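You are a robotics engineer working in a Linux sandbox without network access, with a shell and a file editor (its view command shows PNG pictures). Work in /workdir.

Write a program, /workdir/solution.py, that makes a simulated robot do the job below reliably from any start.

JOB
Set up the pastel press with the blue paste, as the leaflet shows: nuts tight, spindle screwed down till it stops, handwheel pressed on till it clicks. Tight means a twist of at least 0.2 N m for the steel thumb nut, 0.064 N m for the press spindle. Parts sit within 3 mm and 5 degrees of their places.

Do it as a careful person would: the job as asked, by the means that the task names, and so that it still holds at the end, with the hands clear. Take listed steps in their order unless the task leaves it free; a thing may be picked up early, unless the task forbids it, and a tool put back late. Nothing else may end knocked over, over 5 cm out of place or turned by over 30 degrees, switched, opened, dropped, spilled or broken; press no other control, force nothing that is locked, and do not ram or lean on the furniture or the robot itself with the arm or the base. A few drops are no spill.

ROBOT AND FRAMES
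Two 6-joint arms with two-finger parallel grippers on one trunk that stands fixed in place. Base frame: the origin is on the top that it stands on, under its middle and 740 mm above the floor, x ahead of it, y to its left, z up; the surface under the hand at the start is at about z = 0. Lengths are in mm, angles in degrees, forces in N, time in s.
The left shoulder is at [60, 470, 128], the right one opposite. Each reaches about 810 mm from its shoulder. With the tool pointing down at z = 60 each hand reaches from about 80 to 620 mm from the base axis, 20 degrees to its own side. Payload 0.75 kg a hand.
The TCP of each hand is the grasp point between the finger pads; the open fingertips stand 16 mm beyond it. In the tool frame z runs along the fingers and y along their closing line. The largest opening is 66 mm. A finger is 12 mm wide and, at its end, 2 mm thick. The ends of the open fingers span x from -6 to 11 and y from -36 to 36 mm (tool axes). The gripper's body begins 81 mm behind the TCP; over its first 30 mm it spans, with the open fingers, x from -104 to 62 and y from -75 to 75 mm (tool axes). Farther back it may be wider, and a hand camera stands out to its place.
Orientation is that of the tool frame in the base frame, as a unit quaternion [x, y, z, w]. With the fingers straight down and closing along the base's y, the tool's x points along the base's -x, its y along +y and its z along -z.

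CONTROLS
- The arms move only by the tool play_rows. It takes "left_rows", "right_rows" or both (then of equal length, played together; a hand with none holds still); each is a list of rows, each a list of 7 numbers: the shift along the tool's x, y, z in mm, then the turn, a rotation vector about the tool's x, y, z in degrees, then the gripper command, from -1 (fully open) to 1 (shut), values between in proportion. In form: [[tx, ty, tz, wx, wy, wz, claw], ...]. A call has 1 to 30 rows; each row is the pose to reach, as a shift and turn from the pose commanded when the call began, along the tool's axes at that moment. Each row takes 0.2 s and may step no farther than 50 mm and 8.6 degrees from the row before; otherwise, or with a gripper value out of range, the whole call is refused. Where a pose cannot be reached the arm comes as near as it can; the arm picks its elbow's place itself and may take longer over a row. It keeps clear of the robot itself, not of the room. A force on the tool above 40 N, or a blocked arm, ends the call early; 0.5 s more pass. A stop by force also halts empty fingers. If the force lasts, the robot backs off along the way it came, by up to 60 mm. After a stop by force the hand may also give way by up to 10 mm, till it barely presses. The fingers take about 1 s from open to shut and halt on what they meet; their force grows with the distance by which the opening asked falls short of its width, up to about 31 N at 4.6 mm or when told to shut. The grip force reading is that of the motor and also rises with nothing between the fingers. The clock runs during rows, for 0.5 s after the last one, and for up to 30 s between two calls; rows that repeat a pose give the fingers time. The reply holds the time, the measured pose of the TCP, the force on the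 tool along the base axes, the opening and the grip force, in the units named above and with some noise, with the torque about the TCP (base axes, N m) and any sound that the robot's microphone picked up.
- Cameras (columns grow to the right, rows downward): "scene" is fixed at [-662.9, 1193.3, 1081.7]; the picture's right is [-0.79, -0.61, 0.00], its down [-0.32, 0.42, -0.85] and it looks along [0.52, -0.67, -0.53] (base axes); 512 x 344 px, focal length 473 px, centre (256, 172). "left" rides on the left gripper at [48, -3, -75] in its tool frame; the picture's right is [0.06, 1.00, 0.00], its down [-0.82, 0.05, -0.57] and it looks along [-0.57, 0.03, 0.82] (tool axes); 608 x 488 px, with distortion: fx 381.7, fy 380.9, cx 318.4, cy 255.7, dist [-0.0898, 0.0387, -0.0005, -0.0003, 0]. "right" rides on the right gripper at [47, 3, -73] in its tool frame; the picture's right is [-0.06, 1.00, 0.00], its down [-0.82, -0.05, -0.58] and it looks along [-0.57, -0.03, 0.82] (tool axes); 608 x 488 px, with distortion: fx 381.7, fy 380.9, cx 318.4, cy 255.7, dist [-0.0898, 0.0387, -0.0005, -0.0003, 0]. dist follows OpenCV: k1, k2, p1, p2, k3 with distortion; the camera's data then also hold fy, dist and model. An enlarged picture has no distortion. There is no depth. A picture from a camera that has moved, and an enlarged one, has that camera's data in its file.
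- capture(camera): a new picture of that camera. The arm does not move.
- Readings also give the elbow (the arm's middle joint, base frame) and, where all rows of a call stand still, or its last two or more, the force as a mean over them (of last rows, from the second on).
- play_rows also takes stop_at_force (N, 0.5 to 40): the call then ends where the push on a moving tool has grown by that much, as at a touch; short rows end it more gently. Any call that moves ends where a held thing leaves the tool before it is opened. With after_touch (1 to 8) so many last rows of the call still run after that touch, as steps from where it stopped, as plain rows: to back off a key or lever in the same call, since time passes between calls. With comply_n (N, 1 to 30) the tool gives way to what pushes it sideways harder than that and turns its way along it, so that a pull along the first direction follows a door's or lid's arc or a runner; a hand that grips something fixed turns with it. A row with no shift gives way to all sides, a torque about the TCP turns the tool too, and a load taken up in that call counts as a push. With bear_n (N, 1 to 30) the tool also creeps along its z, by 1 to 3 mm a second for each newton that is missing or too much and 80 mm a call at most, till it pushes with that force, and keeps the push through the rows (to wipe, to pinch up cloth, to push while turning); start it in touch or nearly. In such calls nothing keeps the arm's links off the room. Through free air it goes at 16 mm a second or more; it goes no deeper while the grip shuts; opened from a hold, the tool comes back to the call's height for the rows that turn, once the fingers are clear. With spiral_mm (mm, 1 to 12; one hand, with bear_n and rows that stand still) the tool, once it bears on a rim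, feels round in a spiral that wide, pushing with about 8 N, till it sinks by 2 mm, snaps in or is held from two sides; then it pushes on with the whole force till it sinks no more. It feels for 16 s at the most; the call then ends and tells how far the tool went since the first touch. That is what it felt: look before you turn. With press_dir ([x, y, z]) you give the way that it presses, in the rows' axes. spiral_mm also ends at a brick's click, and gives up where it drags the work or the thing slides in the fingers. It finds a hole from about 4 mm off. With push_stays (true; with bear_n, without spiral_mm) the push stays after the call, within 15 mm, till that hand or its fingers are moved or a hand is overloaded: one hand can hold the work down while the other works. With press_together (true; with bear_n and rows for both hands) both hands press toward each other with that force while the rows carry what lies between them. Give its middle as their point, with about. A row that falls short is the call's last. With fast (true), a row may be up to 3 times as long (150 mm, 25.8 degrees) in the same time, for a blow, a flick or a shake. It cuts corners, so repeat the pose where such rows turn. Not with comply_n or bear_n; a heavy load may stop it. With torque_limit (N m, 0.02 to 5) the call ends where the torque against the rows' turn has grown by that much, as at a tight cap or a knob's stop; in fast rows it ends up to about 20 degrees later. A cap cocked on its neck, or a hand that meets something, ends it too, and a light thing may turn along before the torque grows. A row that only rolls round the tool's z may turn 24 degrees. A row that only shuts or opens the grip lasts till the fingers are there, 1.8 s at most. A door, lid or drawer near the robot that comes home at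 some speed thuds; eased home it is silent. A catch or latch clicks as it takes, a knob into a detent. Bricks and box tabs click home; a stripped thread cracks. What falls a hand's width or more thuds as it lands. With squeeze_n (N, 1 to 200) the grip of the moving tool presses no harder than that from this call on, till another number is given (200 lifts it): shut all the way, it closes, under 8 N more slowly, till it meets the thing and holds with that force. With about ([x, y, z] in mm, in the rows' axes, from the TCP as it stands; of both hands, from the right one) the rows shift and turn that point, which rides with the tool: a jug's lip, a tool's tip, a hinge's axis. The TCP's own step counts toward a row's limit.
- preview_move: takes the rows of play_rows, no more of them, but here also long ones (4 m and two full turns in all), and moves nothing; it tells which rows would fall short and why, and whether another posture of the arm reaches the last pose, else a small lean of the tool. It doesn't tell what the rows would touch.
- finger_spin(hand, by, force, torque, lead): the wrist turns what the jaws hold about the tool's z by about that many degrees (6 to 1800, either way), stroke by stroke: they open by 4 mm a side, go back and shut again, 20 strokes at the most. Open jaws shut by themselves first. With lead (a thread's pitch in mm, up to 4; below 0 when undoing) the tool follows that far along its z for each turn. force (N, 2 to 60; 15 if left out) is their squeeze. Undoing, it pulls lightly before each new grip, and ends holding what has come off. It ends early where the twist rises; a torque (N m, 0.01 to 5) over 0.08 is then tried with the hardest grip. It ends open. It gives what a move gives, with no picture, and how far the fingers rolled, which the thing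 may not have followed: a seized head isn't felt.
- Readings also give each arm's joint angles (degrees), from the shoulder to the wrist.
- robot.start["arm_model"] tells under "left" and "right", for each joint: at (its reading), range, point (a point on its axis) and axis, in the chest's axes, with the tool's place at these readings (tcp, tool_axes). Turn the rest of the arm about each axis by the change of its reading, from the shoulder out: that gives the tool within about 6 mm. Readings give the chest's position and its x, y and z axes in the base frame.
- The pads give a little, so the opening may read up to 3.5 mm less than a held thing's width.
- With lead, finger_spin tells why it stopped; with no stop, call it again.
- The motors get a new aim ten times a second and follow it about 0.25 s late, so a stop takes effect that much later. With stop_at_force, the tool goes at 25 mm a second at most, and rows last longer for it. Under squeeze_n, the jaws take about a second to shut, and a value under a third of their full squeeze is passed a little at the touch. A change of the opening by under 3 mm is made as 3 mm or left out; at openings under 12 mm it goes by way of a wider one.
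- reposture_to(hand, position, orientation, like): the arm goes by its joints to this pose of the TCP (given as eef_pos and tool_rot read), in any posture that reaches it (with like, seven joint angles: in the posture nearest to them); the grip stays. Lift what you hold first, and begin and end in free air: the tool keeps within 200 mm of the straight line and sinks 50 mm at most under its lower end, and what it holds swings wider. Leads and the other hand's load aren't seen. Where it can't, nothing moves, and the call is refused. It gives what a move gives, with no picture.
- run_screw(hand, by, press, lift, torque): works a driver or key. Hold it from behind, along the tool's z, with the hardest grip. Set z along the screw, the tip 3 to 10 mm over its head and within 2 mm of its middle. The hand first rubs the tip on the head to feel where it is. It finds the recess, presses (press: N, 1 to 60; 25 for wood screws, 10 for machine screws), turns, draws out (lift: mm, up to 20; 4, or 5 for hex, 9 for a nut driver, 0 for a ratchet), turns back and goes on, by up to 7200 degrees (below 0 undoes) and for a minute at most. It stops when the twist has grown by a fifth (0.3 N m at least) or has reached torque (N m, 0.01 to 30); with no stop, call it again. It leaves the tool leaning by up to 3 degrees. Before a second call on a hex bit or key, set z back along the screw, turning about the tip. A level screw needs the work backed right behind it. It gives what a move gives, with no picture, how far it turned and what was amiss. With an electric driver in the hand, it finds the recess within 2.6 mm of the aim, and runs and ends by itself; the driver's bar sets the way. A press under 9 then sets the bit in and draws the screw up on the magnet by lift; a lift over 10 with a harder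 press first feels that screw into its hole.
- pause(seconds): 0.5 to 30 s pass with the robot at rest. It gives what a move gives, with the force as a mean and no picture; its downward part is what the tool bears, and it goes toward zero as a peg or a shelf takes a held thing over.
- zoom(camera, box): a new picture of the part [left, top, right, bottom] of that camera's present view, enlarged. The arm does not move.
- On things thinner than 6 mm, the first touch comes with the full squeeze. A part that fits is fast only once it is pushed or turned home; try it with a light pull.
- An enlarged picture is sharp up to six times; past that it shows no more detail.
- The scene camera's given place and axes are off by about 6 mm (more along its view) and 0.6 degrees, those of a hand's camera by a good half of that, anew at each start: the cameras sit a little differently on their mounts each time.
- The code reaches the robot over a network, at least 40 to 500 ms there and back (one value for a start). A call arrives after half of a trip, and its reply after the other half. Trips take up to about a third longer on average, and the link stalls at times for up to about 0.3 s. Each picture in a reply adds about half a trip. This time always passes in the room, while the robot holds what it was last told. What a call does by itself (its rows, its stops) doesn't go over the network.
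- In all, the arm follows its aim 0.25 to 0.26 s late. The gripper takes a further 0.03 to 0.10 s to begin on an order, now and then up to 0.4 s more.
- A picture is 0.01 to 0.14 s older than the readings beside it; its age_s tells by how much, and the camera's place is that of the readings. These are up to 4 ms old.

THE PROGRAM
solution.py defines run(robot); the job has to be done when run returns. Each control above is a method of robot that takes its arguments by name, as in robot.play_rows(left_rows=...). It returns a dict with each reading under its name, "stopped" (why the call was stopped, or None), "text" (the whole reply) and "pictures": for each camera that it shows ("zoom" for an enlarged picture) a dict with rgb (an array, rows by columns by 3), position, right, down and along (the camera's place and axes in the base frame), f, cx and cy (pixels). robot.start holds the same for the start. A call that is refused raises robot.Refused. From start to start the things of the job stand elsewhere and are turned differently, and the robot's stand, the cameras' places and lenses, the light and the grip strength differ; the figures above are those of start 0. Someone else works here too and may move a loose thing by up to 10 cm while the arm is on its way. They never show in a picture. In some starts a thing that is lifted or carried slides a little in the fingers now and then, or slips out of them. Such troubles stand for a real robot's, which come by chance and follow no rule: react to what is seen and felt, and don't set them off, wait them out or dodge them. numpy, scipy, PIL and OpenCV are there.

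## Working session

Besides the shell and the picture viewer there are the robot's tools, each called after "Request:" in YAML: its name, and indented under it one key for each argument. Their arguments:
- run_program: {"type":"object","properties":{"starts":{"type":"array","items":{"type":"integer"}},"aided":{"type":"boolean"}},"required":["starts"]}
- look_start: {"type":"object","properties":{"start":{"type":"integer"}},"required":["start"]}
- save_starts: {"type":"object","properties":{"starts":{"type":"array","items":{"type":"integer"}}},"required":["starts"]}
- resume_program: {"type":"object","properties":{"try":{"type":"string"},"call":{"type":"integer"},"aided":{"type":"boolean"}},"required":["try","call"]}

Start 0 reads:
clock: 0.0
left_eef_pos: [254.7, 139.5, 324.2]
left_tool_rot: [0.001, 1.0, 0.004, -0.003]
left_force: [-0.6, 0.0, 0.3]
left_wrist_torque: [0.01, -0.06, -0.03]
left_width: 66.1
left_finger_force: 0.1
left_joint angles: [59.5, 9.1, 0.0, 59.6, 0.1, 111.9, 59.4]
left_elbow: [113.9, 378.9, 415.0]
right_eef_pos: [272.6, -99.8, 322.5]
right_tool_rot: [0.003, 1.0, -0.004, -0.002]
right_force: [-1.0, -1.0, -0.7]
right_wrist_torque: [0.01, 0.0, 0.0]
right_width: 66.1
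right_finger_force: 0.1
right_joint angles: [60.1, 20.4, 0.0, 43.1, 0.0, 117.0, 60.4]
right_elbow: [140.1, -330.9, 388.0]
chest position: [0.1, 0.1, 128.0]
chest axes: [[1.0, 0.0, 0.0], [0.0, 1.0, 0.0], [0.0, 0.0, 1.0]]
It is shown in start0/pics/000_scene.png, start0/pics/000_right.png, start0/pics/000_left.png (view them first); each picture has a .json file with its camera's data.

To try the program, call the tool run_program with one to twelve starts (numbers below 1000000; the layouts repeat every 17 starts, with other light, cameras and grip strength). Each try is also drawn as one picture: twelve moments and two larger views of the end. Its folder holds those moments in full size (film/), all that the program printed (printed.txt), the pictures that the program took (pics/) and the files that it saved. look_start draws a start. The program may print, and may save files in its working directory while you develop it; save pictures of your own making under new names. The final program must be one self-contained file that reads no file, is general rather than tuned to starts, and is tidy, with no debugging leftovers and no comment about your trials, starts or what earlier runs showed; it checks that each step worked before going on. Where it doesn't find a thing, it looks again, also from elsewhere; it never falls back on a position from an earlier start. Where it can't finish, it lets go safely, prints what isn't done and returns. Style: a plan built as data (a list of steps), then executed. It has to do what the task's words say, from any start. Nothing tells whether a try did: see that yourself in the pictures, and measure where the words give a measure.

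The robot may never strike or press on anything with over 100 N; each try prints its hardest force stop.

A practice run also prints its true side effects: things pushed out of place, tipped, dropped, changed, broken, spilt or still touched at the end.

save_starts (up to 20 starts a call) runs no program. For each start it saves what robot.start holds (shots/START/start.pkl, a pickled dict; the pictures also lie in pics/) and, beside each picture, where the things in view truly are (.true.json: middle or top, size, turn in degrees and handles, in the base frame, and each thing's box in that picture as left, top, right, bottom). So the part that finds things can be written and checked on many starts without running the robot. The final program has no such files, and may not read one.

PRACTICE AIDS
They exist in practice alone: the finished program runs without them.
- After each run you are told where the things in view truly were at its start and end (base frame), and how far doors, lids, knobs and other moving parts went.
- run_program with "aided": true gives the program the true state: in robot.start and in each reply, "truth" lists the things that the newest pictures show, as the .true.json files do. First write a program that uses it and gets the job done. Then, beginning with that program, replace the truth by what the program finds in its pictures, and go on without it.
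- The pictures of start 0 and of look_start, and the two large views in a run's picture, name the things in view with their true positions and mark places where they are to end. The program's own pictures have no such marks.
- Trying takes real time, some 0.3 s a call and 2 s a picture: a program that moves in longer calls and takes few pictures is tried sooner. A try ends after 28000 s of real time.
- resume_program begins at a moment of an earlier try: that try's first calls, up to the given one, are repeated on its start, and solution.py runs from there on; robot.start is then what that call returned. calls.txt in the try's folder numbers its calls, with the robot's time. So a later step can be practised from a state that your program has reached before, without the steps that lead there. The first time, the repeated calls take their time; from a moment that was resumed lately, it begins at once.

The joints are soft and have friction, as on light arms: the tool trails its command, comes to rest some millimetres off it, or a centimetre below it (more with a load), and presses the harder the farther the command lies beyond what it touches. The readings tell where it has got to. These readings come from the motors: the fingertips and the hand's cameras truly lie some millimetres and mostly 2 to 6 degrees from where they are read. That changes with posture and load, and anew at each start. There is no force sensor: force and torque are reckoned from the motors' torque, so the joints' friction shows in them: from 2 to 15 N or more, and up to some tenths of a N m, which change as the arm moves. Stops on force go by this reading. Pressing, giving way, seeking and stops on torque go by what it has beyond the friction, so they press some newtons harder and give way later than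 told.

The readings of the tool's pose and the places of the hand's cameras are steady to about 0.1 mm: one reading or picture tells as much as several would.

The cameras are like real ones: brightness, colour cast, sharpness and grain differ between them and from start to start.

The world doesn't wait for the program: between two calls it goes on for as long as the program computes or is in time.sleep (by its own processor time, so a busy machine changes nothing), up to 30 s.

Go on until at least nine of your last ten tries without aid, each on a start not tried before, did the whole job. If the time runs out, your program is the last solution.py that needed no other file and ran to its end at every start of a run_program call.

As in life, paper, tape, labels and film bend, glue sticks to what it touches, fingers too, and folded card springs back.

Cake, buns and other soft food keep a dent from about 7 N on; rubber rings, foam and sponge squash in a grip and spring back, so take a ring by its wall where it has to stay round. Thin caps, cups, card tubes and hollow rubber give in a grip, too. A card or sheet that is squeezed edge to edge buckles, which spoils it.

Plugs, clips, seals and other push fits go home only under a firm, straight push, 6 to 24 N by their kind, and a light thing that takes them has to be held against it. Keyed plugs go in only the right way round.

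```bash
cd /workdir; ls -laR . | head -50; cat start0/pics/*.json; nproc; free -g
```

```text
.:
total 16
drwxr-xr-x  4 agent agent 4096 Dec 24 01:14 .
drwxr-xr-x 22 root  root  4096 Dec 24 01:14 ..
drwxr-xr-x  2 agent agent 4096 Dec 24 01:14 pics
drwxr-xr-x  3 agent agent 4096 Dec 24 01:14 start0

./pics:
total 8
drwxr-xr-x 2 agent agent 4096 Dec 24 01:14 .
drwxr-xr-x 4 agent agent 4096 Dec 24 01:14 ..

./start0:
total 12
drwxr-xr-x 3 agent agent 4096 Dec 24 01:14 .
drwxr-xr-x 4 agent agent 4096 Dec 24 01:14 ..
drwxr-xr-x 2 agent agent 4096 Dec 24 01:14 pics

./start0/pics:
total 1076
drwxr-xr-x 2 agent agent   4096 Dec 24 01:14 .
drwxr-xr-x 3 agent agent   4096 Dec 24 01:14 ..
-rw-r--r-- 1 agent agent    275 Jan  1  1970 000_left.json
-rw-r--r-- 1 agent agent 385384 Jan  1  1970 000_left.png
-rw-r--r-- 1 agent agent    275 Jan  1  1970 000_right.json
-rw-r--r-- 1 agent agent 413071 Jan  1  1970 000_right.png
-rw-r--r-- 1 agent agent    198 Jan  1  1970 000_scene.json
-rw-r--r-- 1 agent agent 276636 Jan  1  1970 000_scene.png
{"position": [207.0, 136.0, 399.1], "right": [-0.0562, 0.9983, 0.0086], "down": [0.8201, 0.0413, 0.5706], "along": [0.5694, 0.0391, -0.8211], "f": 381.7, "cx": 318.4, "cy": 255.7, "fy": 380.9, "dist": [-0.0898, 0.0387, -0.0005, -0.0003, 0], "model": "radial", "age_s": 0.057}{"position": [226.3, -95.8, 395.8], "right": [0.0673, 0.9977, -0.0096], "down": [0.818, -0.0496, 0.573], "along": [0.5712, -0.0463, -0.8195], "f": 381.7, "cx": 318.4, "cy": 255.7, "fy": 380.9, "dist": [-0.0898, 0.0387, -0.0005, -0.0003, 0], "model": "radial", "age_s": 0.026}{"position": [-662.9, 1193.3, 1081.7], "right": [-0.7912, -0.6115, 0.0], "down": [-0.3212, 0.4155, -0.851], "along": [0.5204, -0.6733, -0.5252], "f": 472.6, "cx": 256.0, "cy": 172.0, "age_s": 0.094}2
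               total        used        free      shared  buff/cache   available
Mem:               3           0           3           0           0           3
Swap:              0           0           0
```

View /workdir/start0/pics/000_scene.png

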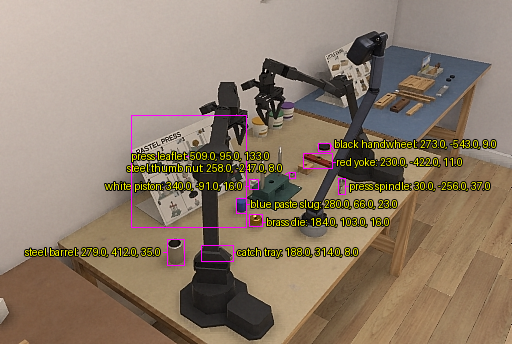

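View /workdir/start0/pics/000_right.png

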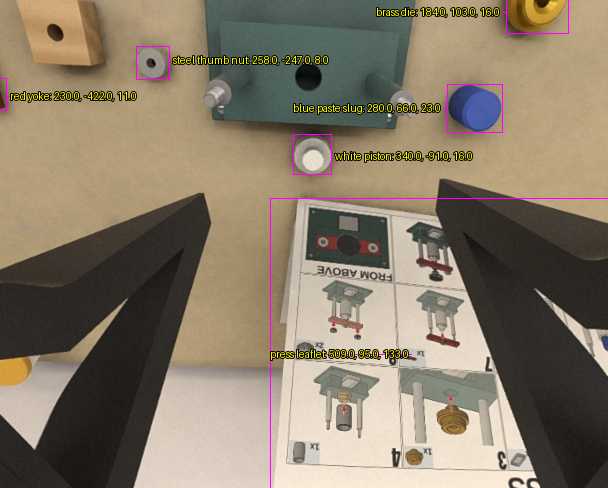

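View /workdir/start0/pics/000_left.png

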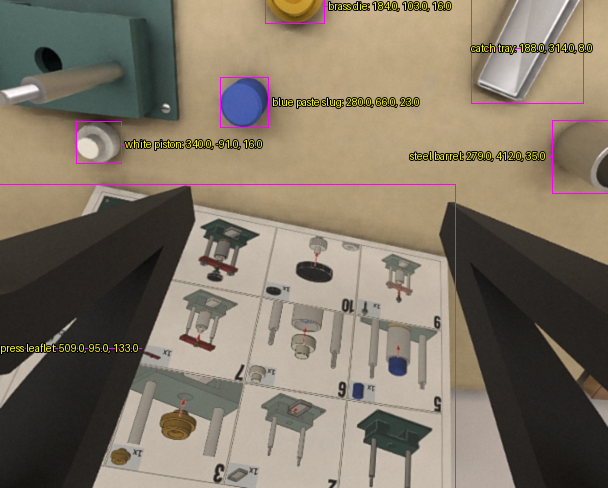

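Request:
save_starts:
  starts: [0,1,2,3,4,5,6,7,8,9,10,11,12,13,14,15,16]

```text
shots/0: start.pkl, pics/000_scene.true.json, pics/000_right.true.json, pics/000_left.true.json
shots/1: start.pkl, pics/000_scene.true.json, pics/000_right.true.json, pics/000_left.true.json
shots/2: start.pkl, pics/000_scene.true.json, pics/000_right.true.json, pics/000_left.true.json
shots/3: start.pkl, pics/000_scene.true.json, pics/000_right.true.json, pics/000_left.true.json
shots/4: start.pkl, pics/000_scene.true.json, pics/000_right.true.json, pics/000_left.true.json
shots/5: start.pkl, pics/000_scene.true.json, pics/000_right.true.json, pics/000_left.true.json
shots/6: start.pkl, pics/000_scene.true.json, pics/000_right.true.json, pics/000_left.true.json
shots/7: start.pkl, pics/000_scene.true.json, pics/000_right.true.json, pics/000_left.true.json
shots/8: start.pkl, pics/000_scene.true.json, pics/000_right.true.json, pics/000_left.true.json
shots/9: start.pkl, pics/000_scene.true.json, pics/000_right.true.json, pics/000_left.true.json
shots/10: start.pkl, pics/000_scene.true.json, pics/000_right.true.json, pics/000_left.true.json
shots/11: start.pkl, pics/000_scene.true.json, pics/000_right.true.json, pics/000_left.true.json
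shots/12: start.pkl, pics/000_scene.true.json, pics/000_right.true.json, pics/000_left.true.json
shots/13: start.pkl, pics/000_scene.true.json, pics/000_right.true.json, pics/000_left.true.json
shots/14: start.pkl, pics/000_scene.true.json, pics/000_right.true.json, pics/000_left.true.json
shots/15: start.pkl, pics/000_scene.true.json, pics/000_right.true.json, pics/000_left.true.json
shots/16: start.pkl, pics/000_scene.true.json, pics/000_right.true.json, pics/000_left.true.json
```

```bash
cd /workdir; ls shots/0/pics; cat shots/0/pics/000_scene.true.json; echo; cat shots/0/pics/000_right.true.json; python3 -c "
import pickle
s=pickle.load(open('shots/0/start.pkl','rb'))
for k,v in s.items():
    if k!='pictures': print(k,v)
for k,v in s['pictures'].items(): print(k,{a:(b if a!='rgb' else b.shape) for a,b in v.items()})
"; python3 -c "import cv2,scipy,numpy;print(cv2.__version__,scipy.__version__,numpy.__version__)"; python3 --version; pip list 2>/dev/null
```

```text
000_left.json
000_left.png
000_left.true.json
000_right.json
000_right.png
000_right.true.json
000_scene.json
000_scene.png
000_scene.true.json
{"time_s": 0.0, "things": [{"name": "catch tray", "centre": [188.0, 314.0, 8.0], "size": [51.0, 110.0, 16.0], "yaw": 79.0, "tilt": 0, "foot_top_z": [0.0, 16.0], "box": [201, 245, 233, 261]}, {"name": "brass die", "centre": [184.0, 103.0, 16.0], "size": [50.0, 50.0, 32.0], "yaw": -112.0, "tilt": 0, "foot_top_z": [0.0, 32.0], "box": [249, 214, 262, 226]}, {"name": "steel barrel", "centre": [279.0, 412.0, 35.0], "size": [50.0, 50.0, 70.0], "yaw": 102.0, "tilt": 0, "foot_top_z": [0.0, 70.0], "box": [167, 239, 184, 265]}, {"name": "blue paste slug", "centre": [280.0, 66.0, 23.0], "size": [38.0, 38.0, 46.0], "yaw": 157.0, "tilt": 0, "foot_top_z": [0.0, 46.0], "box": [236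, 198, 246, 213]}, {"name": "white piston", "centre": [340.0, -91.0, 16.0], "size": [39.0, 39.0, 32.0], "yaw": 156.0, "tilt": 0, "foot_top_z": [0.0, 32.0], "box": [249, 179, 258, 189]}, {"name": "red yoke", "centre": [230.0, -422.0, 11.0], "size": [150.0, 34.0, 22.0], "yaw": -2.0, "tilt": 0, "foot_top_z": [0.0, 22.0], "box": [303, 153, 332, 168]}, {"name": "steel thumb nut", "centre": [258.0, -247.0, 8.0], "size": [27.0, 27.0, 15.0], "yaw": -92.0, "tilt": 0, "foot_top_z": [0.0, 15.0], "box": [289, 172, 295, 178]}, {"name": "press spindle", "centre": [30.0, -256.0, 37.0], "size": [28.0, 28.0, 73.0], "yaw": 87.0, "tilt": 0, "foot_top_z": [0.0, 73.0], "box": [338, 178, 345, 194]}, {"name": "black handwheel", "centre": [273.0, -543.0, 9.0], "size": [58.0, 58.0, 18.0], "yaw": -156.0, "tilt": 0, "foot_top_z": [0.0, 18.0], "box": [318, 143, 330, 151]}, {"name": "press leaflet", "centre": [509.0, 95.0, 133.0], "size": [420.0, 193.0, 265.0], "yaw": -96.0, "tilt": 0, "foot_top_z": [0.0, 265.0], "box": [131, 115, 246, 227]}]}
{"time_s": 0.0, "things": [{"name": "catch tray", "centre": [188.0, 314.0, 8.0], "size": [51.0, 110.0, 16.0], "yaw": 79.0, "tilt": 0, "foot_top_z": [0.0, 16.0]}, {"name": "brass die", "centre": [184.0, 103.0, 16.0], "size": [50.0, 50.0, 32.0], "yaw": -112.0, "tilt": 0, "foot_top_z": [0.0, 32.0], "box": [506, -3, 568, 33]}, {"name": "steel barrel", "centre": [279.0, 412.0, 35.0], "size": [50.0, 50.0, 70.0], "yaw": 102.0, "tilt": 0, "foot_top_z": [0.0, 70.0]}, {"name": "blue paste slug", "centre": [280.0, 66.0, 23.0], "size": [38.0, 38.0, 46.0], "yaw": 157.0, "tilt": 0, "foot_top_z": [0.0, 46.0], "box": [447, 84, 502, 132]}, {"name": "white piston", "centre": [340.0, -91.0, 16.0], "size": [39.0, 39.0, 32.0], "yaw": 156.0, "tilt": 0, "foot_top_z": [0.0, 32.0], "box":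 [293, 134, 331, 174]}, {"name": "red yoke", "centre": [230.0, -422.0, 11.0], "size": [150.0, 34.0, 22.0], "yaw": -2.0, "tilt": 0, "foot_top_z": [0.0, 22.0], "box": [-5, 78, 6, 110]}, {"name": "steel thumb nut", "centre": [258.0, -247.0, 8.0], "size": [27.0, 27.0, 15.0], "yaw": -92.0, "tilt": 0, "foot_top_z": [0.0, 15.0], "box": [136, 46, 169, 79]}, {"name": "press spindle", "centre": [30.0, -256.0, 37.0], "size": [28.0, 28.0, 73.0], "yaw": 87.0, "tilt": 0, "foot_top_z": [0.0, 73.0]}, {"name": "black handwheel", "centre": [273.0, -543.0, 9.0], "size": [58.0, 58.0, 18.0], "yaw": -156.0, "tilt": 0, "foot_top_z": [0.0, 18.0]}, {"name": "press leaflet", "centre": [509.0, 95.0, 133.0], "size": [420.0, 193.0, 265.0], "yaw": -96.0, "tilt": 0, "foot_top_z": [0.0, 265.0], "box": [270, 198, 642, 514]}]}stopped None
text clock: 0.0
left_eef_pos: [254.7, 139.5, 324.2]
left_tool_rot: [0.001, 1.0, 0.004, -0.003]
left_force: [-0.6, 0.0, 0.3]
left_wrist_torque: [0.01, -0.06, -0.03]
left_width: 66.1
left_finger_force: 0.1
left_joint angles: [59.5, 9.1, 0.0, 59.6, 0.1, 111.9, 59.4]
left_elbow: [113.9, 378.9, 415.0]
right_eef_pos: [272.6, -99.8, 322.5]
right_tool_rot: [0.003, 1.0, -0.004, -0.002]
right_force: [-1.0, -1.0, -0.7]
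right_wrist_torque: [0.01, 0.0, 0.0]
right_width: 66.1
right_finger_force: 0.1
right_joint angles: [60.1, 20.4, 0.0, 43.1, 0.0, 117.0, 60.4]
right_elbow: [140.1, -330.9, 388.0]
chest position: [0.1, 0.1, 128.0]
chest axes: [[1.0, 0.0, 0.0], [0.0, 1.0, 0.0], [0.0, 0.0, 1.0]]
clock 0.0
left_eef_pos [254.7, 139.5, 324.2]
left_tool_rot [0.001, 1.0, 0.004, -0.003]
left_force [-0.6, 0.0, 0.3]
left_wrist_torque [0.01, -0.06, -0.03]
left_width 66.1
left_finger_force 0.1
left_joint angles [59.5, 9.1, 0.0, 59.6, 0.1, 111.9, 59.4]
left_elbow [113.9, 378.9, 415.0]
right_eef_pos [272.6, -99.8, 322.5]
right_tool_rot [0.003, 1.0, -0.004, -0.002]
right_force [-1.0, -1.0, -0.7]
right_wrist_torque [0.01, 0.0, 0.0]
right_width 66.1
right_finger_force 0.1
right_joint angles [60.1, 20.4, 0.0, 43.1, 0.0, 117.0, 60.4]
right_elbow [140.1, -330.9, 388.0]
chest position [0.1, 0.1, 128.0]
chest axes [[1.0, 0.0, 0.0], [0.0, 1.0, 0.0], [0.0, 0.0, 1.0]]
arm_model {'left': {'at': [59.49, 9.08, 0.0, 59.62, 0.08, 111.93, 59.4], 'range': [[-175.0, 175.0], [-104.0, 70.0], [0.0, 0.0], [2.0, 178.0], [-175.0, 175.0], [-105.0, 126.0], [-175.0, 175.0]], 'point': [[60.0, 470.0, -48.0], [60.0, 470.0, 0.0], [60.0, 470.0, 0.0], [113.9, 378.6, 286.9], [208.5, 218.0, 359.5], [255.8, 137.8, 395.9], [255.1, 138.7, 291.1]], 'axis': [[0.0, 0.0, -1.0], [0.8615, 0.5077, 0.0], [0.0, 0.0, 0.0], [0.8615, 0.5077, 0.0], [-0.4731, 0.8027, -0.3632], [0.8618, 0.5073, -0.0014], [0.0067, -0.0087, 0.9999]], 'slides': [False, False, False, False, False, False, False], 'tcp': [254.5, 139.5, 196.1], 'tool_axes': [[-1.0, 0.0013, 0.0059], [0.0013, 1.0, 0.0087], [-0.0059, 0.0087, -0.9999]]}, 'right': {'at': [60.15, 20.39, 0.0, 43.12, -0.04, 117.04, 60.41], 'range': [[-175.0, 175.0], [-104.0, 70.0], [0.0, 0.0], [2.0, 178.0], [-175.0, 175.0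], [-105.0, 126.0], [-175.0, 175.0]], 'point': [[60.0, -470.0, -48.0], [60.0, -470.0, 0.0], [60.0, -470.0, 0.0], [139.8, -330.9, 260.5], [228.9, -175.7, 349.7], [273.5, -98.1, 394.3], [273.0, -99.0, 289.6]], 'axis': [[0.0, 0.0, 1.0], [-0.8673, 0.4978, 0.0], [0.0, 0.0, 0.0], [-0.8673, 0.4978, 0.0], [0.4455, 0.7763, 0.446], [-0.8672, 0.498, -0.0006], [-0.0043, -0.0087, -1.0]], 'slides': [False, False, False, False, False, False, False], 'tcp': [272.7, -99.8, 194.6], 'tool_axes': [[-1.0, 0.0056, 0.0035], [0.0056, 0.9999, -0.0087], [-0.0035, -0.0087, -1.0]]}}
scene {'position': array([-662.9, 1193.3, 1081.7]), 'right': array([-0.7912, -0.6115,  0.    ]), 'down': array([-0.3212,  0.4155, -0.851 ]), 'along': array([ 0.5204, -0.6733, -0.5252]), 'f': 472.6, 'cx': 256.0, 'cy': 172.0, 'age_s': 0.094, 'rgb': (344, 512, 3)}
right {'position': array([226.3, -95.8, 395.8]), 'right': array([ 0.0673,  0.9977, -0.0096]), 'down': array([ 0.818 , -0.0496,  0.573 ]), 'along': array([ 0.5712, -0.0463, -0.8195]), 'f': 381.7, 'cx': 318.4, 'cy': 255.7, 'fy': 380.9, 'dist': array([-0.0898,  0.0387, -0.0005, -0.0003,  0.    ]), 'model': 'radial', 'age_s': 0.026, 'rgb': (488, 608, 3)}
left {'position': array([207. , 136. , 399.1]), 'right': array([-0.0562,  0.9983,  0.0086]), 'down': array([0.8201, 0.0413, 0.5706]), 'along': array([ 0.5694,  0.0391, -0.8211]), 'f': 381.7, 'cx': 318.4, 'cy': 255.7, 'fy': 380.9, 'dist': array([-0.0898,  0.0387, -0.0005, -0.0003,  0.    ]), 'model': 'radial', 'age_s': 0.057, 'rgb': (488, 608, 3)}
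4.12.0 1.16.1 2.3.5
Python 3.13.15
```

```bash
cd /workdir; cat > solution.py <<'E'
import numpy as np, json
def run(robot):
    print(dir(robot))
    print(json.dumps(robot.start.get('truth')))
    r=robot.zoom(camera='scene',box=[120,105,250,235])
    print(r['text'], {k:(v if k!='rgb' else v.shape) for k,v in r['pictures']['zoom'].items()})
    r=robot.zoom(camera='scene',box=[235,140,320,225])
    r=robot.zoom(camera='scene',box=[280,125,365,210])
    r=robot.zoom(camera='scene',box=[150,200,235,285])
    r=robot.zoom(camera='left',box=[90,180,460,488])
    print(r['text'], {k:(v if k!='rgb' else v.shape) for k,v in r['pictures']['zoom'].items()})
    r=robot.zoom(camera='right',box=[270,190,560,488])
    r=robot.play_rows(left_rows=[[0,0,-10,0,0,0,-1]])
    print(r['text'], r.keys(), r['pictures'].keys())
E
python3 - <<'E'
import json,glob
for s in range(17):
    d={}
    for c in ['scene','left','right']:
        for t in json.load(open(f'/workdir/shots/{s}/pics/000_{c}.true.json'))['things']:
            d[(t['name'],tuple(t['centre']))]=t
    print(s)
    for k,t in d.items(): print('   ',t['name'],t['centre'],t['size'],t['yaw'],t['tilt'],{a:b for a,b in t.items() if a not in('name','centre','size','yaw','tilt','box','foot_top_z')})
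E
```

```text
0
    catch tray [188.0, 314.0, 8.0] [51.0, 110.0, 16.0] 79.0 0 {}
    brass die [184.0, 103.0, 16.0] [50.0, 50.0, 32.0] -112.0 0 {}
    steel barrel [279.0, 412.0, 35.0] [50.0, 50.0, 70.0] 102.0 0 {}
    blue paste slug [280.0, 66.0, 23.0] [38.0, 38.0, 46.0] 157.0 0 {}
    white piston [340.0, -91.0, 16.0] [39.0, 39.0, 32.0] 156.0 0 {}
    red yoke [230.0, -422.0, 11.0] [150.0, 34.0, 22.0] -2.0 0 {}
    steel thumb nut [258.0, -247.0, 8.0] [27.0, 27.0, 15.0] -92.0 0 {}
    press spindle [30.0, -256.0, 37.0] [28.0, 28.0, 73.0] 87.0 0 {}
    black handwheel [273.0, -543.0, 9.0] [58.0, 58.0, 18.0] -156.0 0 {}
    press leaflet [509.0, 95.0, 133.0] [420.0, 193.0, 265.0] -96.0 0 {}
1
    catch tray [369.0, 274.0, 8.0] [51.0, 110.0, 16.0] -6.0 0 {}
    brass die [349.0, 76.0, 16.0] [50.0, 50.0, 32.0] 42.0 0 {}
    steel barrel [223.0, 390.0, 35.0] [50.0, 50.0, 70.0] 155.0 0 {}
    blue paste slug [261.0, 198.0, 23.0] [38.0, 38.0, 46.0] 21.0 0 {}
    white piston [125.0, 202.0, 16.0] [39.0, 39.0, 32.0] -70.0 0 {}
    red yoke [166.0, -222.0, 11.0] [150.0, 34.0, 22.0] 14.0 0 {}
    steel thumb nut [373.0, -314.0, 8.0] [27.0, 27.0, 15.0] 42.0 0 {}
    steel thumb nut [207.0, -383.0, 8.0] [27.0, 27.0, 15.0] -99.0 0 {}
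    press spindle [414.0, -99.0, 37.0] [28.0, 28.0, 73.0] -129.0 0 {}
    black handwheel [415.0, -184.0, 9.0] [58.0, 58.0, 18.0] -95.0 0 {}
    press leaflet [611.0, 231.0, 133.0] [420.0, 193.0, 265.0] -92.0 0 {}
2
    catch tray [360.0, 322.0, 8.0] [51.0, 110.0, 16.0] -30.0 0 {}
    brass die [466.0, 108.0, 16.0] [50.0, 50.0, 32.0] -26.0 0 {}
    steel barrel [227.0, 0.0, 35.0] [50.0, 50.0, 70.0] -22.0 0 {}
    blue paste slug [452.0, -136.0, 23.0] [38.0, 38.0, 46.0] -88.0 0 {}
    white piston [361.0, 123.0, 16.0] [39.0, 39.0, 32.0] 162.0 0 {}
    red yoke [246.0, -367.0, 11.0] [150.0, 34.0, 22.0] 146.0 0 {}
    steel thumb nut [276.0, -233.0, 8.0] [27.0, 27.0, 15.0] -107.0 0 {}
    steel thumb nut [482.0, -278.0, 8.0] [27.0, 27.0, 15.0] -170.0 0 {}
    press spindle [329.0, -241.0, 37.0] [28.0, 28.0, 73.0] 157.0 0 {}
    black handwheel [62.0, -180.0, 9.0] [58.0, 58.0, 18.0] 124.0 0 {}
    press leaflet [627.0, 181.0, 133.0] [420.0, 193.0, 265.0] -86.0 0 {}
3
    catch tray [137.0, 252.0, 8.0] [51.0, 110.0, 16.0] -53.0 0 {}
    brass die [189.0, 129.0, 16.0] [50.0, 50.0, 32.0] 46.0 0 {}
    steel barrel [287.0, 160.0, 35.0] [50.0, 50.0, 70.0] -122.0 0 {}
    blue paste slug [409.0, 13.0, 23.0] [38.0, 38.0, 46.0] 131.0 0 {}
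    white piston [403.0, 175.0, 16.0] [39.0, 39.0, 32.0] 123.0 0 {}
    red yoke [546.0, -236.0, 11.0] [150.0, 34.0, 22.0] 61.0 0 {}
    steel thumb nut [422.0, -103.0, 8.0] [27.0, 27.0, 15.0] 39.0 0 {}
    steel thumb nut [351.0, -339.0, 8.0] [27.0, 27.0, 15.0] 120.0 0 {}
    press spindle [240.0, -235.0, 37.0] [28.0, 28.0, 73.0] 68.0 0 {}
    press leaflet [604.0, 204.0, 133.0] [420.0, 193.0, 265.0] -93.0 0 {}
4
    catch tray [240.0, 166.0, 8.0] [51.0, 110.0, 16.0] -18.0 0 {}
    brass die [236.0, 337.0, 16.0] [50.0, 50.0, 32.0] -177.0 0 {}
    steel barrel [141.0, 143.0, 35.0] [50.0, 50.0, 70.0] -33.0 0 {}
    blue paste slug [379.0, 173.0, 23.0] [38.0, 38.0, 46.0] 139.0 0 {}
    white piston [399.0, 51.0, 16.0] [39.0, 39.0, 32.0] -165.0 0 {}
    red yoke [9.0, -234.0, 11.0] [150.0, 34.0, 22.0] 54.0 0 {}
    steel thumb nut [407.0, -87.0, 8.0] [27.0, 27.0, 15.0] -55.0 0 {}
    steel thumb nut [310.0, -423.0, 8.0] [27.0, 27.0, 15.0] -100.0 0 {}
    press spindle [261.0, -235.0, 37.0] [28.0, 28.0, 73.0] 139.0 0 {}
    black handwheel [159.0, -124.0, 9.0] [58.0, 58.0, 18.0] 85.0 0 {}
    press leaflet [589.0, 295.0, 133.0] [420.0, 193.0, 265.0] -94.0 0 {}
5
    catch tray [210.0, 386.0, 8.0] [51.0, 110.0, 16.0] -67.0 0 {}
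    brass die [205.0, 285.0, 16.0] [50.0, 50.0, 32.0] -6.0 0 {}
    steel barrel [468.0, -41.0, 35.0] [50.0, 50.0, 70.0] 96.0 0 {}
    blue paste slug [442.0, 194.0, 23.0] [38.0, 38.0, 46.0] -13.0 0 {}
    white piston [336.0, 170.0, 16.0] [39.0, 39.0, 32.0] -69.0 0 {}
    red yoke [337.0, -279.0, 11.0] [150.0, 34.0, 22.0] -146.0 0 {}
    steel thumb nut [425.0, 86.0, 8.0] [27.0, 27.0, 15.0] -160.0 0 {}
    steel thumb nut [484.0, -101.0, 8.0] [27.0, 27.0, 15.0] -179.0 0 {}
    press spindle [212.0, -230.0, 37.0] [28.0, 28.0, 73.0] -154.0 0 {}
    black handwheel [175.0, -155.0, 9.0] [58.0, 58.0, 18.0] -149.0 0 {}
    press leaflet [606.0, 293.0, 133.0] [420.0, 193.0, 265.0] -92.0 0 {}
6
    catch tray [286.0, 315.0, 8.0] [51.0, 110.0, 16.0] -91.0 0 {}
    brass die [407.0, 306.0, 16.0] [50.0, 50.0, 32.0] 55.0 0 {}
    steel barrel [472.0, 95.0, 35.0] [50.0, 50.0, 70.0] -131.0 0 {}
    blue paste slug [149.0, 347.0, 23.0] [38.0, 38.0, 46.0] -160.0 0 {}
    white piston [145.0, 149.0, 16.0] [39.0, 39.0, 32.0] -119.0 0 {}
    red yoke [405.0, -270.0, 11.0] [150.0, 34.0, 22.0] 133.0 0 {}
    steel thumb nut [119.0, -58.0, 8.0] [27.0, 27.0, 15.0] 126.0 0 {}
    steel thumb nut [200.0, -10.0, 8.0] [27.0, 27.0, 15.0] 153.0 0 {}
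    press spindle [201.0, -259.0, 37.0] [28.0, 28.0, 73.0] -146.0 0 {}
    black handwheel [198.0, -183.0, 9.0] [58.0, 58.0, 18.0] -29.0 0 {}
7
    catch tray [202.0, -9.0, 8.0] [51.0, 110.0, 16.0] -105.0 0 {}
    brass die [404.0, -70.0, 16.0] [50.0, 50.0, 32.0] -30.0 0 {}
    steel barrel [315.0, 85.0, 35.0] [50.0, 50.0, 70.0] 138.0 0 {}
    blue paste slug [199.0, 174.0, 23.0] [38.0, 38.0, 46.0] 64.0 0 {}
    white piston [372.0, 248.0, 16.0] [39.0, 39.0, 32.0] 111.0 0 {}
    red yoke [300.0, -455.0, 11.0] [150.0, 34.0, 22.0] -164.0 0 {}
    steel thumb nut [38.0, -322.0, 8.0] [27.0, 27.0, 15.0] -171.0 0 {}
    steel thumb nut [107.0, -182.0, 8.0] [27.0, 27.0, 15.0] 165.0 0 {}
    press spindle [357.0, -326.0, 37.0] [28.0, 28.0, 73.0] -11.0 0 {}
    black handwheel [287.0, -312.0, 9.0] [58.0, 58.0, 18.0] 64.0 0 {}
    press leaflet [540.0, 202.0, 133.0] [420.0, 193.0, 265.0] -86.0 0 {}
8
    catch tray [293.0, 441.0, 8.0] [51.0, 110.0, 16.0] -170.0 0 {}
    brass die [294.0, 319.0, 16.0] [50.0, 50.0, 32.0] -7.0 0 {}
    steel barrel [247.0, 193.0, 35.0] [50.0, 50.0, 70.0] 99.0 0 {}
    blue paste slug [389.0, 122.0, 23.0] [38.0, 38.0, 46.0] -53.0 0 {}
    white piston [324.0, 248.0, 16.0] [39.0, 39.0, 32.0] -158.0 0 {}
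    red yoke [-10.0, -187.0, 11.0] [150.0, 34.0, 22.0] 91.0 0 {}
    steel thumb nut [464.0, 1.0, 8.0] [27.0, 27.0, 15.0] -111.0 0 {}
    steel thumb nut [81.0, -111.0, 8.0] [27.0, 27.0, 15.0] -49.0 0 {}
    press spindle [127.0, -190.0, 37.0] [28.0, 28.0, 73.0] -4.0 0 {}
    black handwheel [148.0, -278.0, 9.0] [58.0, 58.0, 18.0] 140.0 0 {}
    press leaflet [527.0, 405.0, 133.0] [420.0, 193.0, 265.0] -98.0 0 {}
    green paste tub [588.0, -445.0, 40.0] [82.0, 82.0, 79.0] -95.0 0 {}
    purple paste tub [600.0, -560.0, 40.0] [82.0, 82.0, 79.0] -109.0 0 {}
    yellow paste tub [600.0, -330.0, 40.0] [82.0, 82.0, 79.0] -81.0 0 {}
9
    catch tray [283.0, 227.0, 8.0] [51.0, 110.0, 16.0] -70.0 0 {}
    brass die [174.0, 279.0, 16.0] [50.0, 50.0, 32.0] 13.0 0 {}
    steel barrel [398.0, 30.0, 35.0] [50.0, 50.0, 70.0] 149.0 0 {}
    blue paste slug [495.0, -7.0, 23.0] [38.0, 38.0, 46.0] 101.0 0 {}
    white piston [219.0, 437.0, 16.0] [39.0, 39.0, 32.0] 18.0 0 {}
    red yoke [272.0, -490.0, 11.0] [150.0, 34.0, 22.0] -86.0 0 {}
    steel thumb nut [440.0, -48.0, 8.0] [27.0, 27.0, 15.0] -179.0 0 {}
    steel thumb nut [151.0, -340.0, 8.0] [27.0, 27.0, 15.0] 53.0 0 {}
    press spindle [101.0, -221.0, 37.0] [28.0, 28.0, 73.0] -98.0 0 {}
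    black handwheel [399.0, -266.0, 9.0] [58.0, 58.0, 18.0] 161.0 0 {}
    press leaflet [552.0, 368.0, 133.0] [420.0, 193.0, 265.0] -105.0 0 {}
    green paste tub [638.0, -545.0, 40.0] [82.0, 82.0, 79.0] -95.0 0 {}
10
    catch tray [90.0, 292.0, 8.0] [51.0, 110.0, 16.0] 175.0 0 {}
    brass die [278.0, 230.0, 16.0] [50.0, 50.0, 32.0] -3.0 0 {}
    steel barrel [290.0, 61.0, 35.0] [50.0, 50.0, 70.0] -2.0 0 {}
    blue paste slug [349.0, -10.0, 23.0] [38.0, 38.0, 46.0] 78.0 0 {}
    white piston [280.0, 132.0, 16.0] [39.0, 39.0, 32.0] -120.0 0 {}
    red yoke [433.0, -305.0, 11.0] [150.0, 34.0, 22.0] 31.0 0 {}
    steel thumb nut [104.0, -326.0, 8.0] [27.0, 27.0, 15.0] -23.0 0 {}
    steel thumb nut [96.0, -252.0, 8.0] [27.0, 27.0, 15.0] -68.0 0 {}
    press spindle [367.0, -74.0, 37.0] [28.0, 28.0, 73.0] -100.0 0 {}
    black handwheel [371.0, -169.0, 9.0] [58.0, 58.0, 18.0] 91.0 0 {}
    press leaflet [531.0, 222.0, 133.0] [420.0, 193.0, 265.0] -94.0 0 {}
11
    catch tray [143.0, 285.0, 8.0] [51.0, 110.0, 16.0] -104.0 0 {}
    brass die [485.0, 110.0, 16.0] [50.0, 50.0, 32.0] 21.0 0 {}
    steel barrel [484.0, -24.0, 35.0] [50.0, 50.0, 70.0] -55.0 0 {}
    blue paste slug [382.0, 214.0, 23.0] [38.0, 38.0, 46.0] 153.0 0 {}
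    white piston [269.0, 198.0, 16.0] [39.0, 39.0, 32.0] 119.0 0 {}
    red yoke [308.0, -377.0, 11.0] [150.0, 34.0, 22.0] 35.0 0 {}
    steel thumb nut [207.0, -256.0, 8.0] [27.0, 27.0, 15.0] 15.0 0 {}
    steel thumb nut [249.0, -110.0, 8.0] [27.0, 27.0, 15.0] 171.0 0 {}
    press spindle [170.0, -35.0, 37.0] [28.0, 28.0, 73.0] 47.0 0 {}
    black handwheel [387.0, -126.0, 9.0] [58.0, 58.0, 18.0] -123.0 0 {}
    press leaflet [580.0, 380.0, 133.0] [420.0, 193.0, 265.0] -83.0 0 {}
12
    catch tray [227.0, 124.0, 8.0] [51.0, 110.0, 16.0] -6.0 0 {}
    brass die [397.0, 206.0, 16.0] [50.0, 50.0, 32.0] -100.0 0 {}
    steel barrel [93.0, 129.0, 35.0] [50.0, 50.0, 70.0] -90.0 0 {}
    blue paste slug [455.0, 323.0, 23.0] [38.0, 38.0, 46.0] 11.0 0 {}
    white piston [514.0, 113.0, 16.0] [39.0, 39.0, 32.0] -40.0 0 {}
    red yoke [499.0, -57.0, 11.0] [150.0, 34.0, 22.0] 107.0 0 {}
    steel thumb nut [408.0, -146.0, 8.0] [27.0, 27.0, 15.0] -14.0 0 {}
    steel thumb nut [175.0, -294.0, 8.0] [27.0, 27.0, 15.0] -26.0 0 {}
    press spindle [229.0, -111.0, 37.0] [28.0, 28.0, 73.0] 104.0 0 {}
    black handwheel [426.0, -287.0, 9.0] [58.0, 58.0, 18.0] -116.0 0 {}
    press leaflet [634.0, 391.0, 133.0] [420.0, 193.0, 265.0] -91.0 0 {}
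13
    catch tray [87.0, 173.0, 8.0] [51.0, 110.0, 16.0] -36.0 0 {}
    brass die [312.0, 361.0, 16.0] [50.0, 50.0, 32.0] 77.0 0 {}
    steel barrel [428.0, 262.0, 35.0] [50.0, 50.0, 70.0] -155.0 0 {}
    blue paste slug [300.0, 116.0, 23.0] [38.0, 38.0, 46.0] 65.0 0 {}
    white piston [195.0, 220.0, 16.0] [39.0, 39.0, 32.0] 4.0 0 {}
    red yoke [28.0, -296.0, 11.0] [150.0, 34.0, 22.0] -43.0 0 {}
    steel thumb nut [154.0, -117.0, 8.0] [27.0, 27.0, 15.0] -93.0 0 {}
    steel thumb nut [329.0, -182.0, 8.0] [27.0, 27.0, 15.0] 18.0 0 {}
    press spindle [216.0, -185.0, 37.0] [28.0, 28.0, 73.0] 47.0 0 {}
    black handwheel [390.0, -326.0, 9.0] [58.0, 58.0, 18.0] 174.0 0 {}
    press leaflet [578.0, 279.0, 133.0] [420.0, 193.0, 265.0] -91.0 0 {}
    green paste tub [638.0, -545.0, 40.0] [82.0, 82.0, 79.0] -95.0 0 {}
14
    catch tray [293.0, 88.0, 8.0] [51.0, 110.0, 16.0] 80.0 0 {}
    brass die [183.0, 30.0, 16.0] [50.0, 50.0, 32.0] 151.0 0 {}
    steel barrel [402.0, 318.0, 35.0] [50.0, 50.0, 70.0] -8.0 0 {}
    blue paste slug [421.0, 167.0, 23.0] [38.0, 38.0, 46.0] -92.0 0 {}
    white piston [288.0, 233.0, 16.0] [39.0, 39.0, 32.0] -126.0 0 {}
    red yoke [546.0, -136.0, 11.0] [150.0, 34.0, 22.0] 115.0 0 {}
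    steel thumb nut [587.0, -328.0, 8.0] [27.0, 27.0, 15.0] 39.0 0 {}
    black handwheel [433.0, -421.0, 9.0] [58.0, 58.0, 18.0] -143.0 0 {}
    press leaflet [596.0, 322.0, 133.0] [420.0, 193.0, 265.0] -89.0 0 {}
15
    catch tray [231.0, 272.0, 8.0] [51.0, 110.0, 16.0] -133.0 0 {}
    brass die [37.0, 135.0, 16.0] [50.0, 50.0, 32.0] -142.0 0 {}
    steel barrel [384.0, -100.0, 35.0] [50.0, 50.0, 70.0] -129.0 0 {}
    blue paste slug [248.0, 372.0, 23.0] [38.0, 38.0, 46.0] 174.0 0 {}
    white piston [277.0, 167.0, 16.0] [39.0, 39.0, 32.0] 177.0 0 {}
    red yoke [290.0, -278.0, 11.0] [150.0, 34.0, 22.0] 74.0 0 {}
    steel thumb nut [147.0, 118.0, 8.0] [27.0, 27.0, 15.0] 71.0 0 {}
    steel thumb nut [105.0, -346.0, 8.0] [27.0, 27.0, 15.0] 80.0 0 {}
    press spindle [488.0, -285.0, 37.0] [28.0, 28.0, 73.0] 105.0 0 {}
    black handwheel [389.0, -233.0, 9.0] [58.0, 58.0, 18.0] -45.0 0 {}
    press leaflet [513.0, 405.0, 133.0] [420.0, 193.0, 265.0] -85.0 0 {}
16
    catch tray [110.0, 149.0, 8.0] [51.0, 110.0, 16.0] 108.0 0 {}
    brass die [196.0, 389.0, 16.0] [50.0, 50.0, 32.0] 56.0 0 {}
    steel barrel [481.0, -12.0, 35.0] [50.0, 50.0, 70.0] -40.0 0 {}
    blue paste slug [286.0, 271.0, 23.0] [38.0, 38.0, 46.0] -12.0 0 {}
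    white piston [390.0, 334.0, 16.0] [39.0, 39.0, 32.0] 162.0 0 {}
    red yoke [110.0, -117.0, 11.0] [150.0, 34.0, 22.0] -1.0 0 {}
    steel thumb nut [310.0, -193.0, 8.0] [27.0, 27.0, 15.0] -117.0 0 {}
    steel thumb nut [479.0, -179.0, 8.0] [27.0, 27.0, 15.0] -75.0 0 {}
    press spindle [496.0, -132.0, 37.0] [28.0, 28.0, 73.0] 174.0 0 {}
    black handwheel [93.0, -335.0, 9.0] [58.0, 58.0, 18.0] -125.0 0 {}
    press leaflet [529.0, 359.0, 133.0] [420.0, 193.0, 265.0] -90.0 0 {}
```

Request:
run_program:
  starts: [0]
  aided: true

```text
start 0: the program ran to its end; ended at 4 s after 7 calls; force stops 0; side effects: none; picture: runs/002_start0/film.png
truly, at the start (base frame, mm): catch tray middle [188.0, 314.0, 8.0], turned 79.0 degrees; brass die middle [184.0, 103.0, 16.0], turned -112.0 degrees; steel barrel middle [279.0, 412.0, 35.0], turned 102.0 degrees; blue paste slug middle [280.0, 66.0, 23.0], turned 157.0 degrees; white piston middle [340.0, -91.0, 16.0], turned 156.0 degrees; red yoke middle [230.0, -422.0, 11.0], turned -2.0 degrees; steel thumb nut middle [258.0, -247.0, 8.0], turned -92.0 degrees; press spindle middle [30.0, -256.0, 37.0], turned 87.0 degrees; black handwheel middle [273.0, -543.0, 9.0], turned -156.0 degrees; press leaflet middle [509.0, 95.0, 133.0], turned -96.0 degrees
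truly, at the end (base frame, mm): catch tray middle [188.0, 314.0, 8.0], turned 79.0 degrees; brass die middle [184.0, 103.0, 16.0], turned -112.0 degrees; steel barrel middle [279.0, 412.0, 35.0], turned 102.0 degrees; blue paste slug middle [280.0, 66.0, 23.0], turned 157.0 degrees; white piston middle [340.0, -91.0, 16.0], turned 156.0 degrees; red yoke middle [230.0, -422.0, 11.0], turned -2.0 degrees; steel thumb nut middle [258.0, -247.0, 8.0], turned -92.0 degrees; press spindle middle [30.0, -256.0, 37.0], turned 87.0 degrees; black handwheel middle [273.0, -543.0, 9.0], turned -156.0 degrees; press leaflet middle [509.0, 95.0, 133.0], turned -96.0 degrees
, 32.0]}, {"name": "red yoke", "centre": [230.0, -422.0, 11.0], "size": [150.0, 34.0, 22.0], "yaw": -2.0, "tilt": 0, "foot_top_z": [0.0, 22.0]}, {"name": "steel thumb nut", "centre": [258.0, -247.0, 8.0], "size": [27.0, 27.0, 15.0], "yaw": -92.0, "tilt": 0, "foot_top_z": [0.0, 15.0]}, {"name": "press spindle", "centre": [30.0, -256.0, 37.0], "size": [28.0, 28.0, 73.0], "yaw": 87.0, "tilt": 0, "foot_top_z": [0.0, 73.0]}, {"name": "black handwheel", "centre": [273.0, -543.0, 9.0], "size": [58.0, 58.0, 18.0], "yaw": -156.0, "tilt": 0, "foot_top_z": [0.0, 18.0]}, {"name": "press leaflet", "centre": [509.0, 95.0, 133.0], "size": [420.0, 193.0, 265.0], "yaw": -96.0, "tilt": 0, "foot_top_z": [0.0, 265.0]}]
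2.65 times; it has an f, cx and cy of its own {'position': array([-662.9, 1193.3, 1081.7]), 'right': array([-0.7912, -0.6115,  0.    ]), 'down': array([-0.3212,  0.4155, -0.851 ]), 'along': array([ 0.5204, -0.6733, -0.5252]), 'f': 1250.5, 'cx': 443.9, 'cy': 177.3, 'age_s': 0.048, 'rgb': (344, 512, 3)}
1.51 times; it has an f, cx and cy of its own {'position': array([207. , 136. , 399.3]), 'right': array([-0.0561,  0.9984,  0.0085]), 'down': array([0.8199, 0.0412, 0.5709]), 'along': array([ 0.5697,  0.039 , -0.8209]), 'f': 575.3, 'cx': 373.5, 'cy': 117.7, 'age_s': 0.032, 'rgb': (486, 608, 3)}
clock: 4.0
left_eef_pos: [253.3, 141.4, 336.1]
left_tool_rot: [0.001, 1.0, 0.002, -0.001]
left_force: [-3.0, 4.3, -4.3]
left_wrist_torque: [-0.11, -0.03, -0.03]
left_width: 66.1
left_finger_force: 0.1
left_joint angles: [59.5, 9.4, 0.0, 56.8, 0.1, 114.1, 59.4]
left_elbow: [114.9, 377.0, 414.0]
right_eef_pos: [272.7, -99.8, 322.8]
right_tool_rot: [0.003, 1.0, -0.004, -0.002]
right_force: [-1.1, -0.9, -2.5]
right_wrist_torque: [0.09, -0.05, 0.03]
right_width: 66.1
right_finger_force: 0.0
right_joint angles: [60.1, 20.4, 0.0, 43.0, 0.0, 117.1, 60.4]
right_elbow: [140.1, -330.9, 388.0]
left joints allow a turn about the tool's z of: [230.0, -110.0]
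chest position: [0.1, 0.1, 128.0]
chest axes: [[1.0, 0.0, 0.0], [0.0, 1.0, 0.0], [0.0, 0.0, 1.0]] dict_keys(['stopped', 'text', 'clock', 'left_eef_pos', 'left_tool_rot', 'left_force', 'left_wrist_torque', 'left_width', 'left_finger_force', 'left_joint angles', 'left_elbow', 'right_eef_pos', 'right_tool_rot', 'right_force', 'right_wrist_torque', 'right_width', 'right_finger_force', 'right_joint angles', 'right_elbow', "left joints allow a turn about the tool's z of", 'chest position', 'chest axes', 'truth', 'pictures']) dict_keys([])
```

```bash
cd /workdir; ls -R runs | head -70; cat runs/002_start0/calls.txt; head -c 1500 runs/002_start0/printed.txt
```

```text
runs:
002_start0

runs/002_start0:
calls.txt
film
film.png
pics
printed.txt
solution.py

runs/002_start0/film:
00_0s.png
01_0s.png
02_0s.png
03_0s.png
04_0s.png
05_0s.png
06_4s.png
07_4s.png
08_4s.png
09_4s.png
10_4s.png
11_4s.png

runs/002_start0/pics:
000_left.json
000_left.png
000_right.json
000_right.png
000_scene.json
000_scene.png
001_zoom.json
001_zoom.png
002_zoom.json
002_zoom.png
003_zoom.json
003_zoom.png
004_zoom.json
004_zoom.png
005_zoom.json
005_zoom.png
006_zoom.json
006_zoom.png
1 0.2 s zoom
2 0.7 s zoom
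3 1.2 s zoom
4 1.7 s zoom
5 2.2 s zoom
6 2.8 s zoom
7 4.0 s play_rows
['Refused', '__class__', '__delattr__', '__dict__', '__dir__', '__doc__', '__eq__', '__firstlineno__', '__format__', '__ge__', '__getattr__', '__getattribute__', '__getstate__', '__gt__', '__hash__', '__init__', '__init_subclass__', '__le__', '__lt__', '__module__', '__ne__', '__new__', '__reduce__', '__reduce_ex__', '__repr__', '__setattr__', '__sizeof__', '__static_attributes__', '__str__', '__subclasshook__', '__weakref__', '_answer', '_n', 'start']
[{"name": "catch tray", "centre": [188.0, 314.0, 8.0], "size": [51.0, 110.0, 16.0], "yaw": 79.0, "tilt": 0, "foot_top_z": [0.0, 16.0]}, {"name": "brass die", "centre": [184.0, 103.0, 16.0], "size": [50.0, 50.0, 32.0], "yaw": -112.0, "tilt": 0, "foot_top_z": [0.0, 32.0]}, {"name": "steel barrel", "centre": [279.0, 412.0, 35.0], "size": [50.0, 50.0, 70.0], "yaw": 102.0, "tilt": 0, "foot_top_z": [0.0, 70.0]}, {"name": "blue paste slug", "centre": [280.0, 66.0, 23.0], "size": [38.0, 38.0, 46.0], "yaw": 157.0, "tilt": 0, "foot_top_z": [0.0, 46.0]}, {"name": "white piston", "centre": [340.0, -91.0, 16.0], "size": [39.0, 39.0, 32.0], "yaw": 156.0, "tilt": 0, "foot_top_z": [0.0, 32.0]}, {"name": "red yoke", "centre": [230.0, -422.0, 11.0], "size": [150.0, 34.0, 22.0], "yaw": -2.0, "tilt": 0, "foot_top_z": [0.0, 22.0]}, {"name": "steel thumb nut", "centre": [258.0, -247.0, 8.0], "size": [27.0, 27.0, 15.0], "yaw": -92.0, "tilt": 0, "foot_top_z": [0.0, 15.0]}, {"name": "press spindle", "centre": [30.0, -256.0, 37.0], "size": [28.0, 28.0, 
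```

View /workdir/runs/002_start0/film.png

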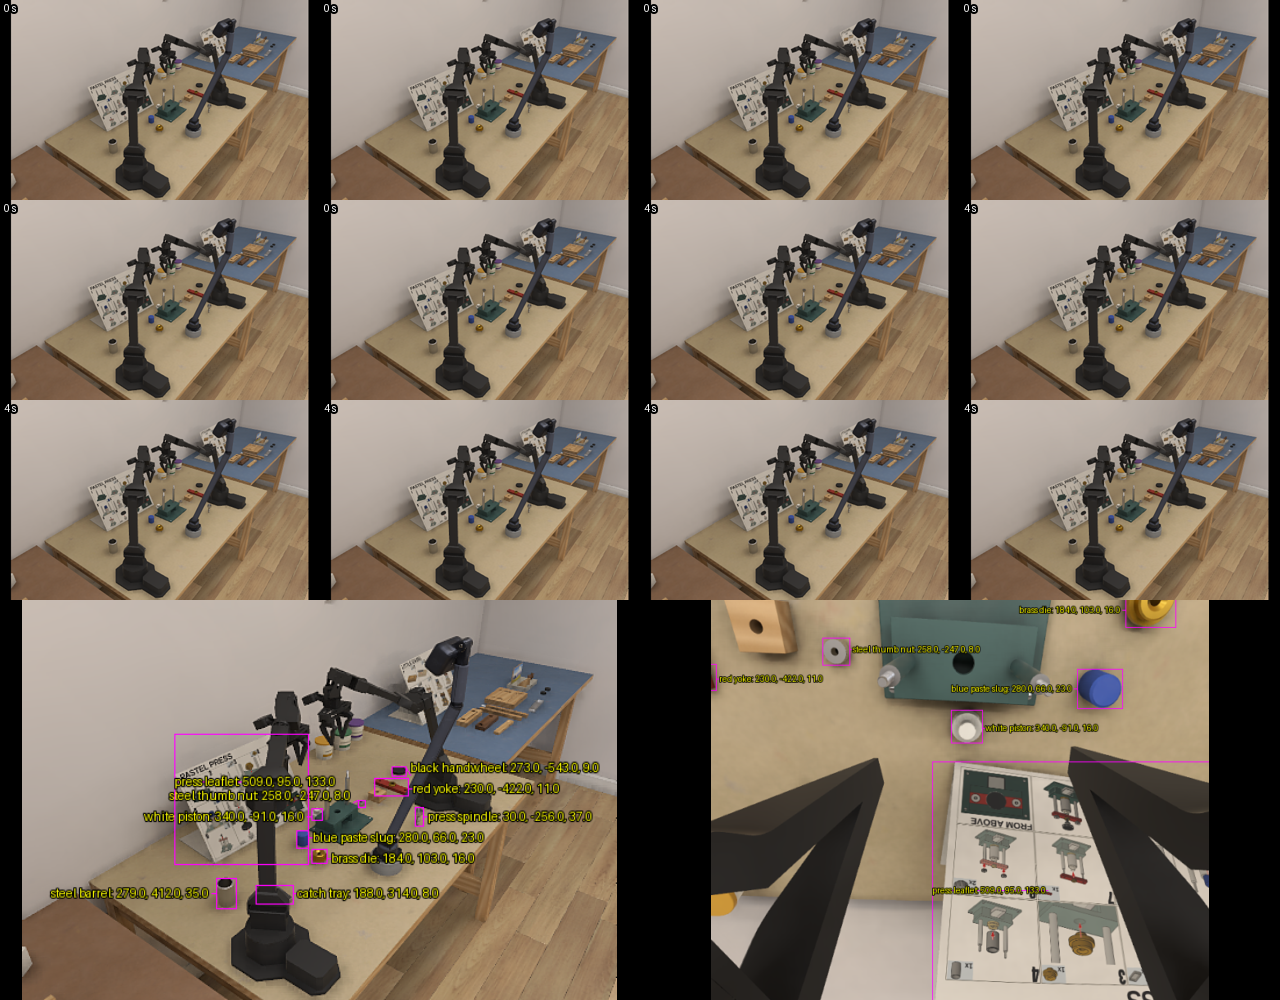

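```bash
cd /workdir; mkdir -p tools tmp; cat > tools/mont.py <<'E'
import sys, cv2, numpy as np
# usage: mont.py out cols scale files...
out,cols,sc=sys.argv[1],int(sys.argv[2]),float(sys.argv[3])
ims=[]
for f in sys.argv[4:]:
    rot=f.endswith(':r')
    if rot: f=f[:-2]
    im=cv2.imread(f)
    if rot: im=im[::-1,::-1].copy()
    im=cv2.resize(im,None,fx=sc,fy=sc,interpolation=cv2.INTER_AREA if sc<1 else cv2.INTER_CUBIC)
    cv2.putText(im,'/'.join(f.split('/')[-3:]).replace('pics/',''),(3,12),0,0.4,(0,0,255),1)
    ims.append(im)
h=max(i.shape[0] for i in ims); w=max(i.shape[1] for i in ims)
rows=(len(ims)+cols-1)//cols
M=np.zeros((rows*h,cols*w,3),np.uint8)
for k,i in enumerate(ims):
    M[k//cols*h:k//cols*h+i.shape[0],k%cols*w:k%cols*w+i.shape[1]]=i
cv2.imwrite(out,M)
E
python3 tools/mont.py tmp/a.png 2 1.5 runs/002_start0/pics/00[1-4]_zoom.png; python3 tools/mont.py tmp/b.png 2 1.3 runs/002_start0/pics/005_zoom.png:r runs/002_start0/pics/006_zoom.png:r
```

```text
(no output)
```

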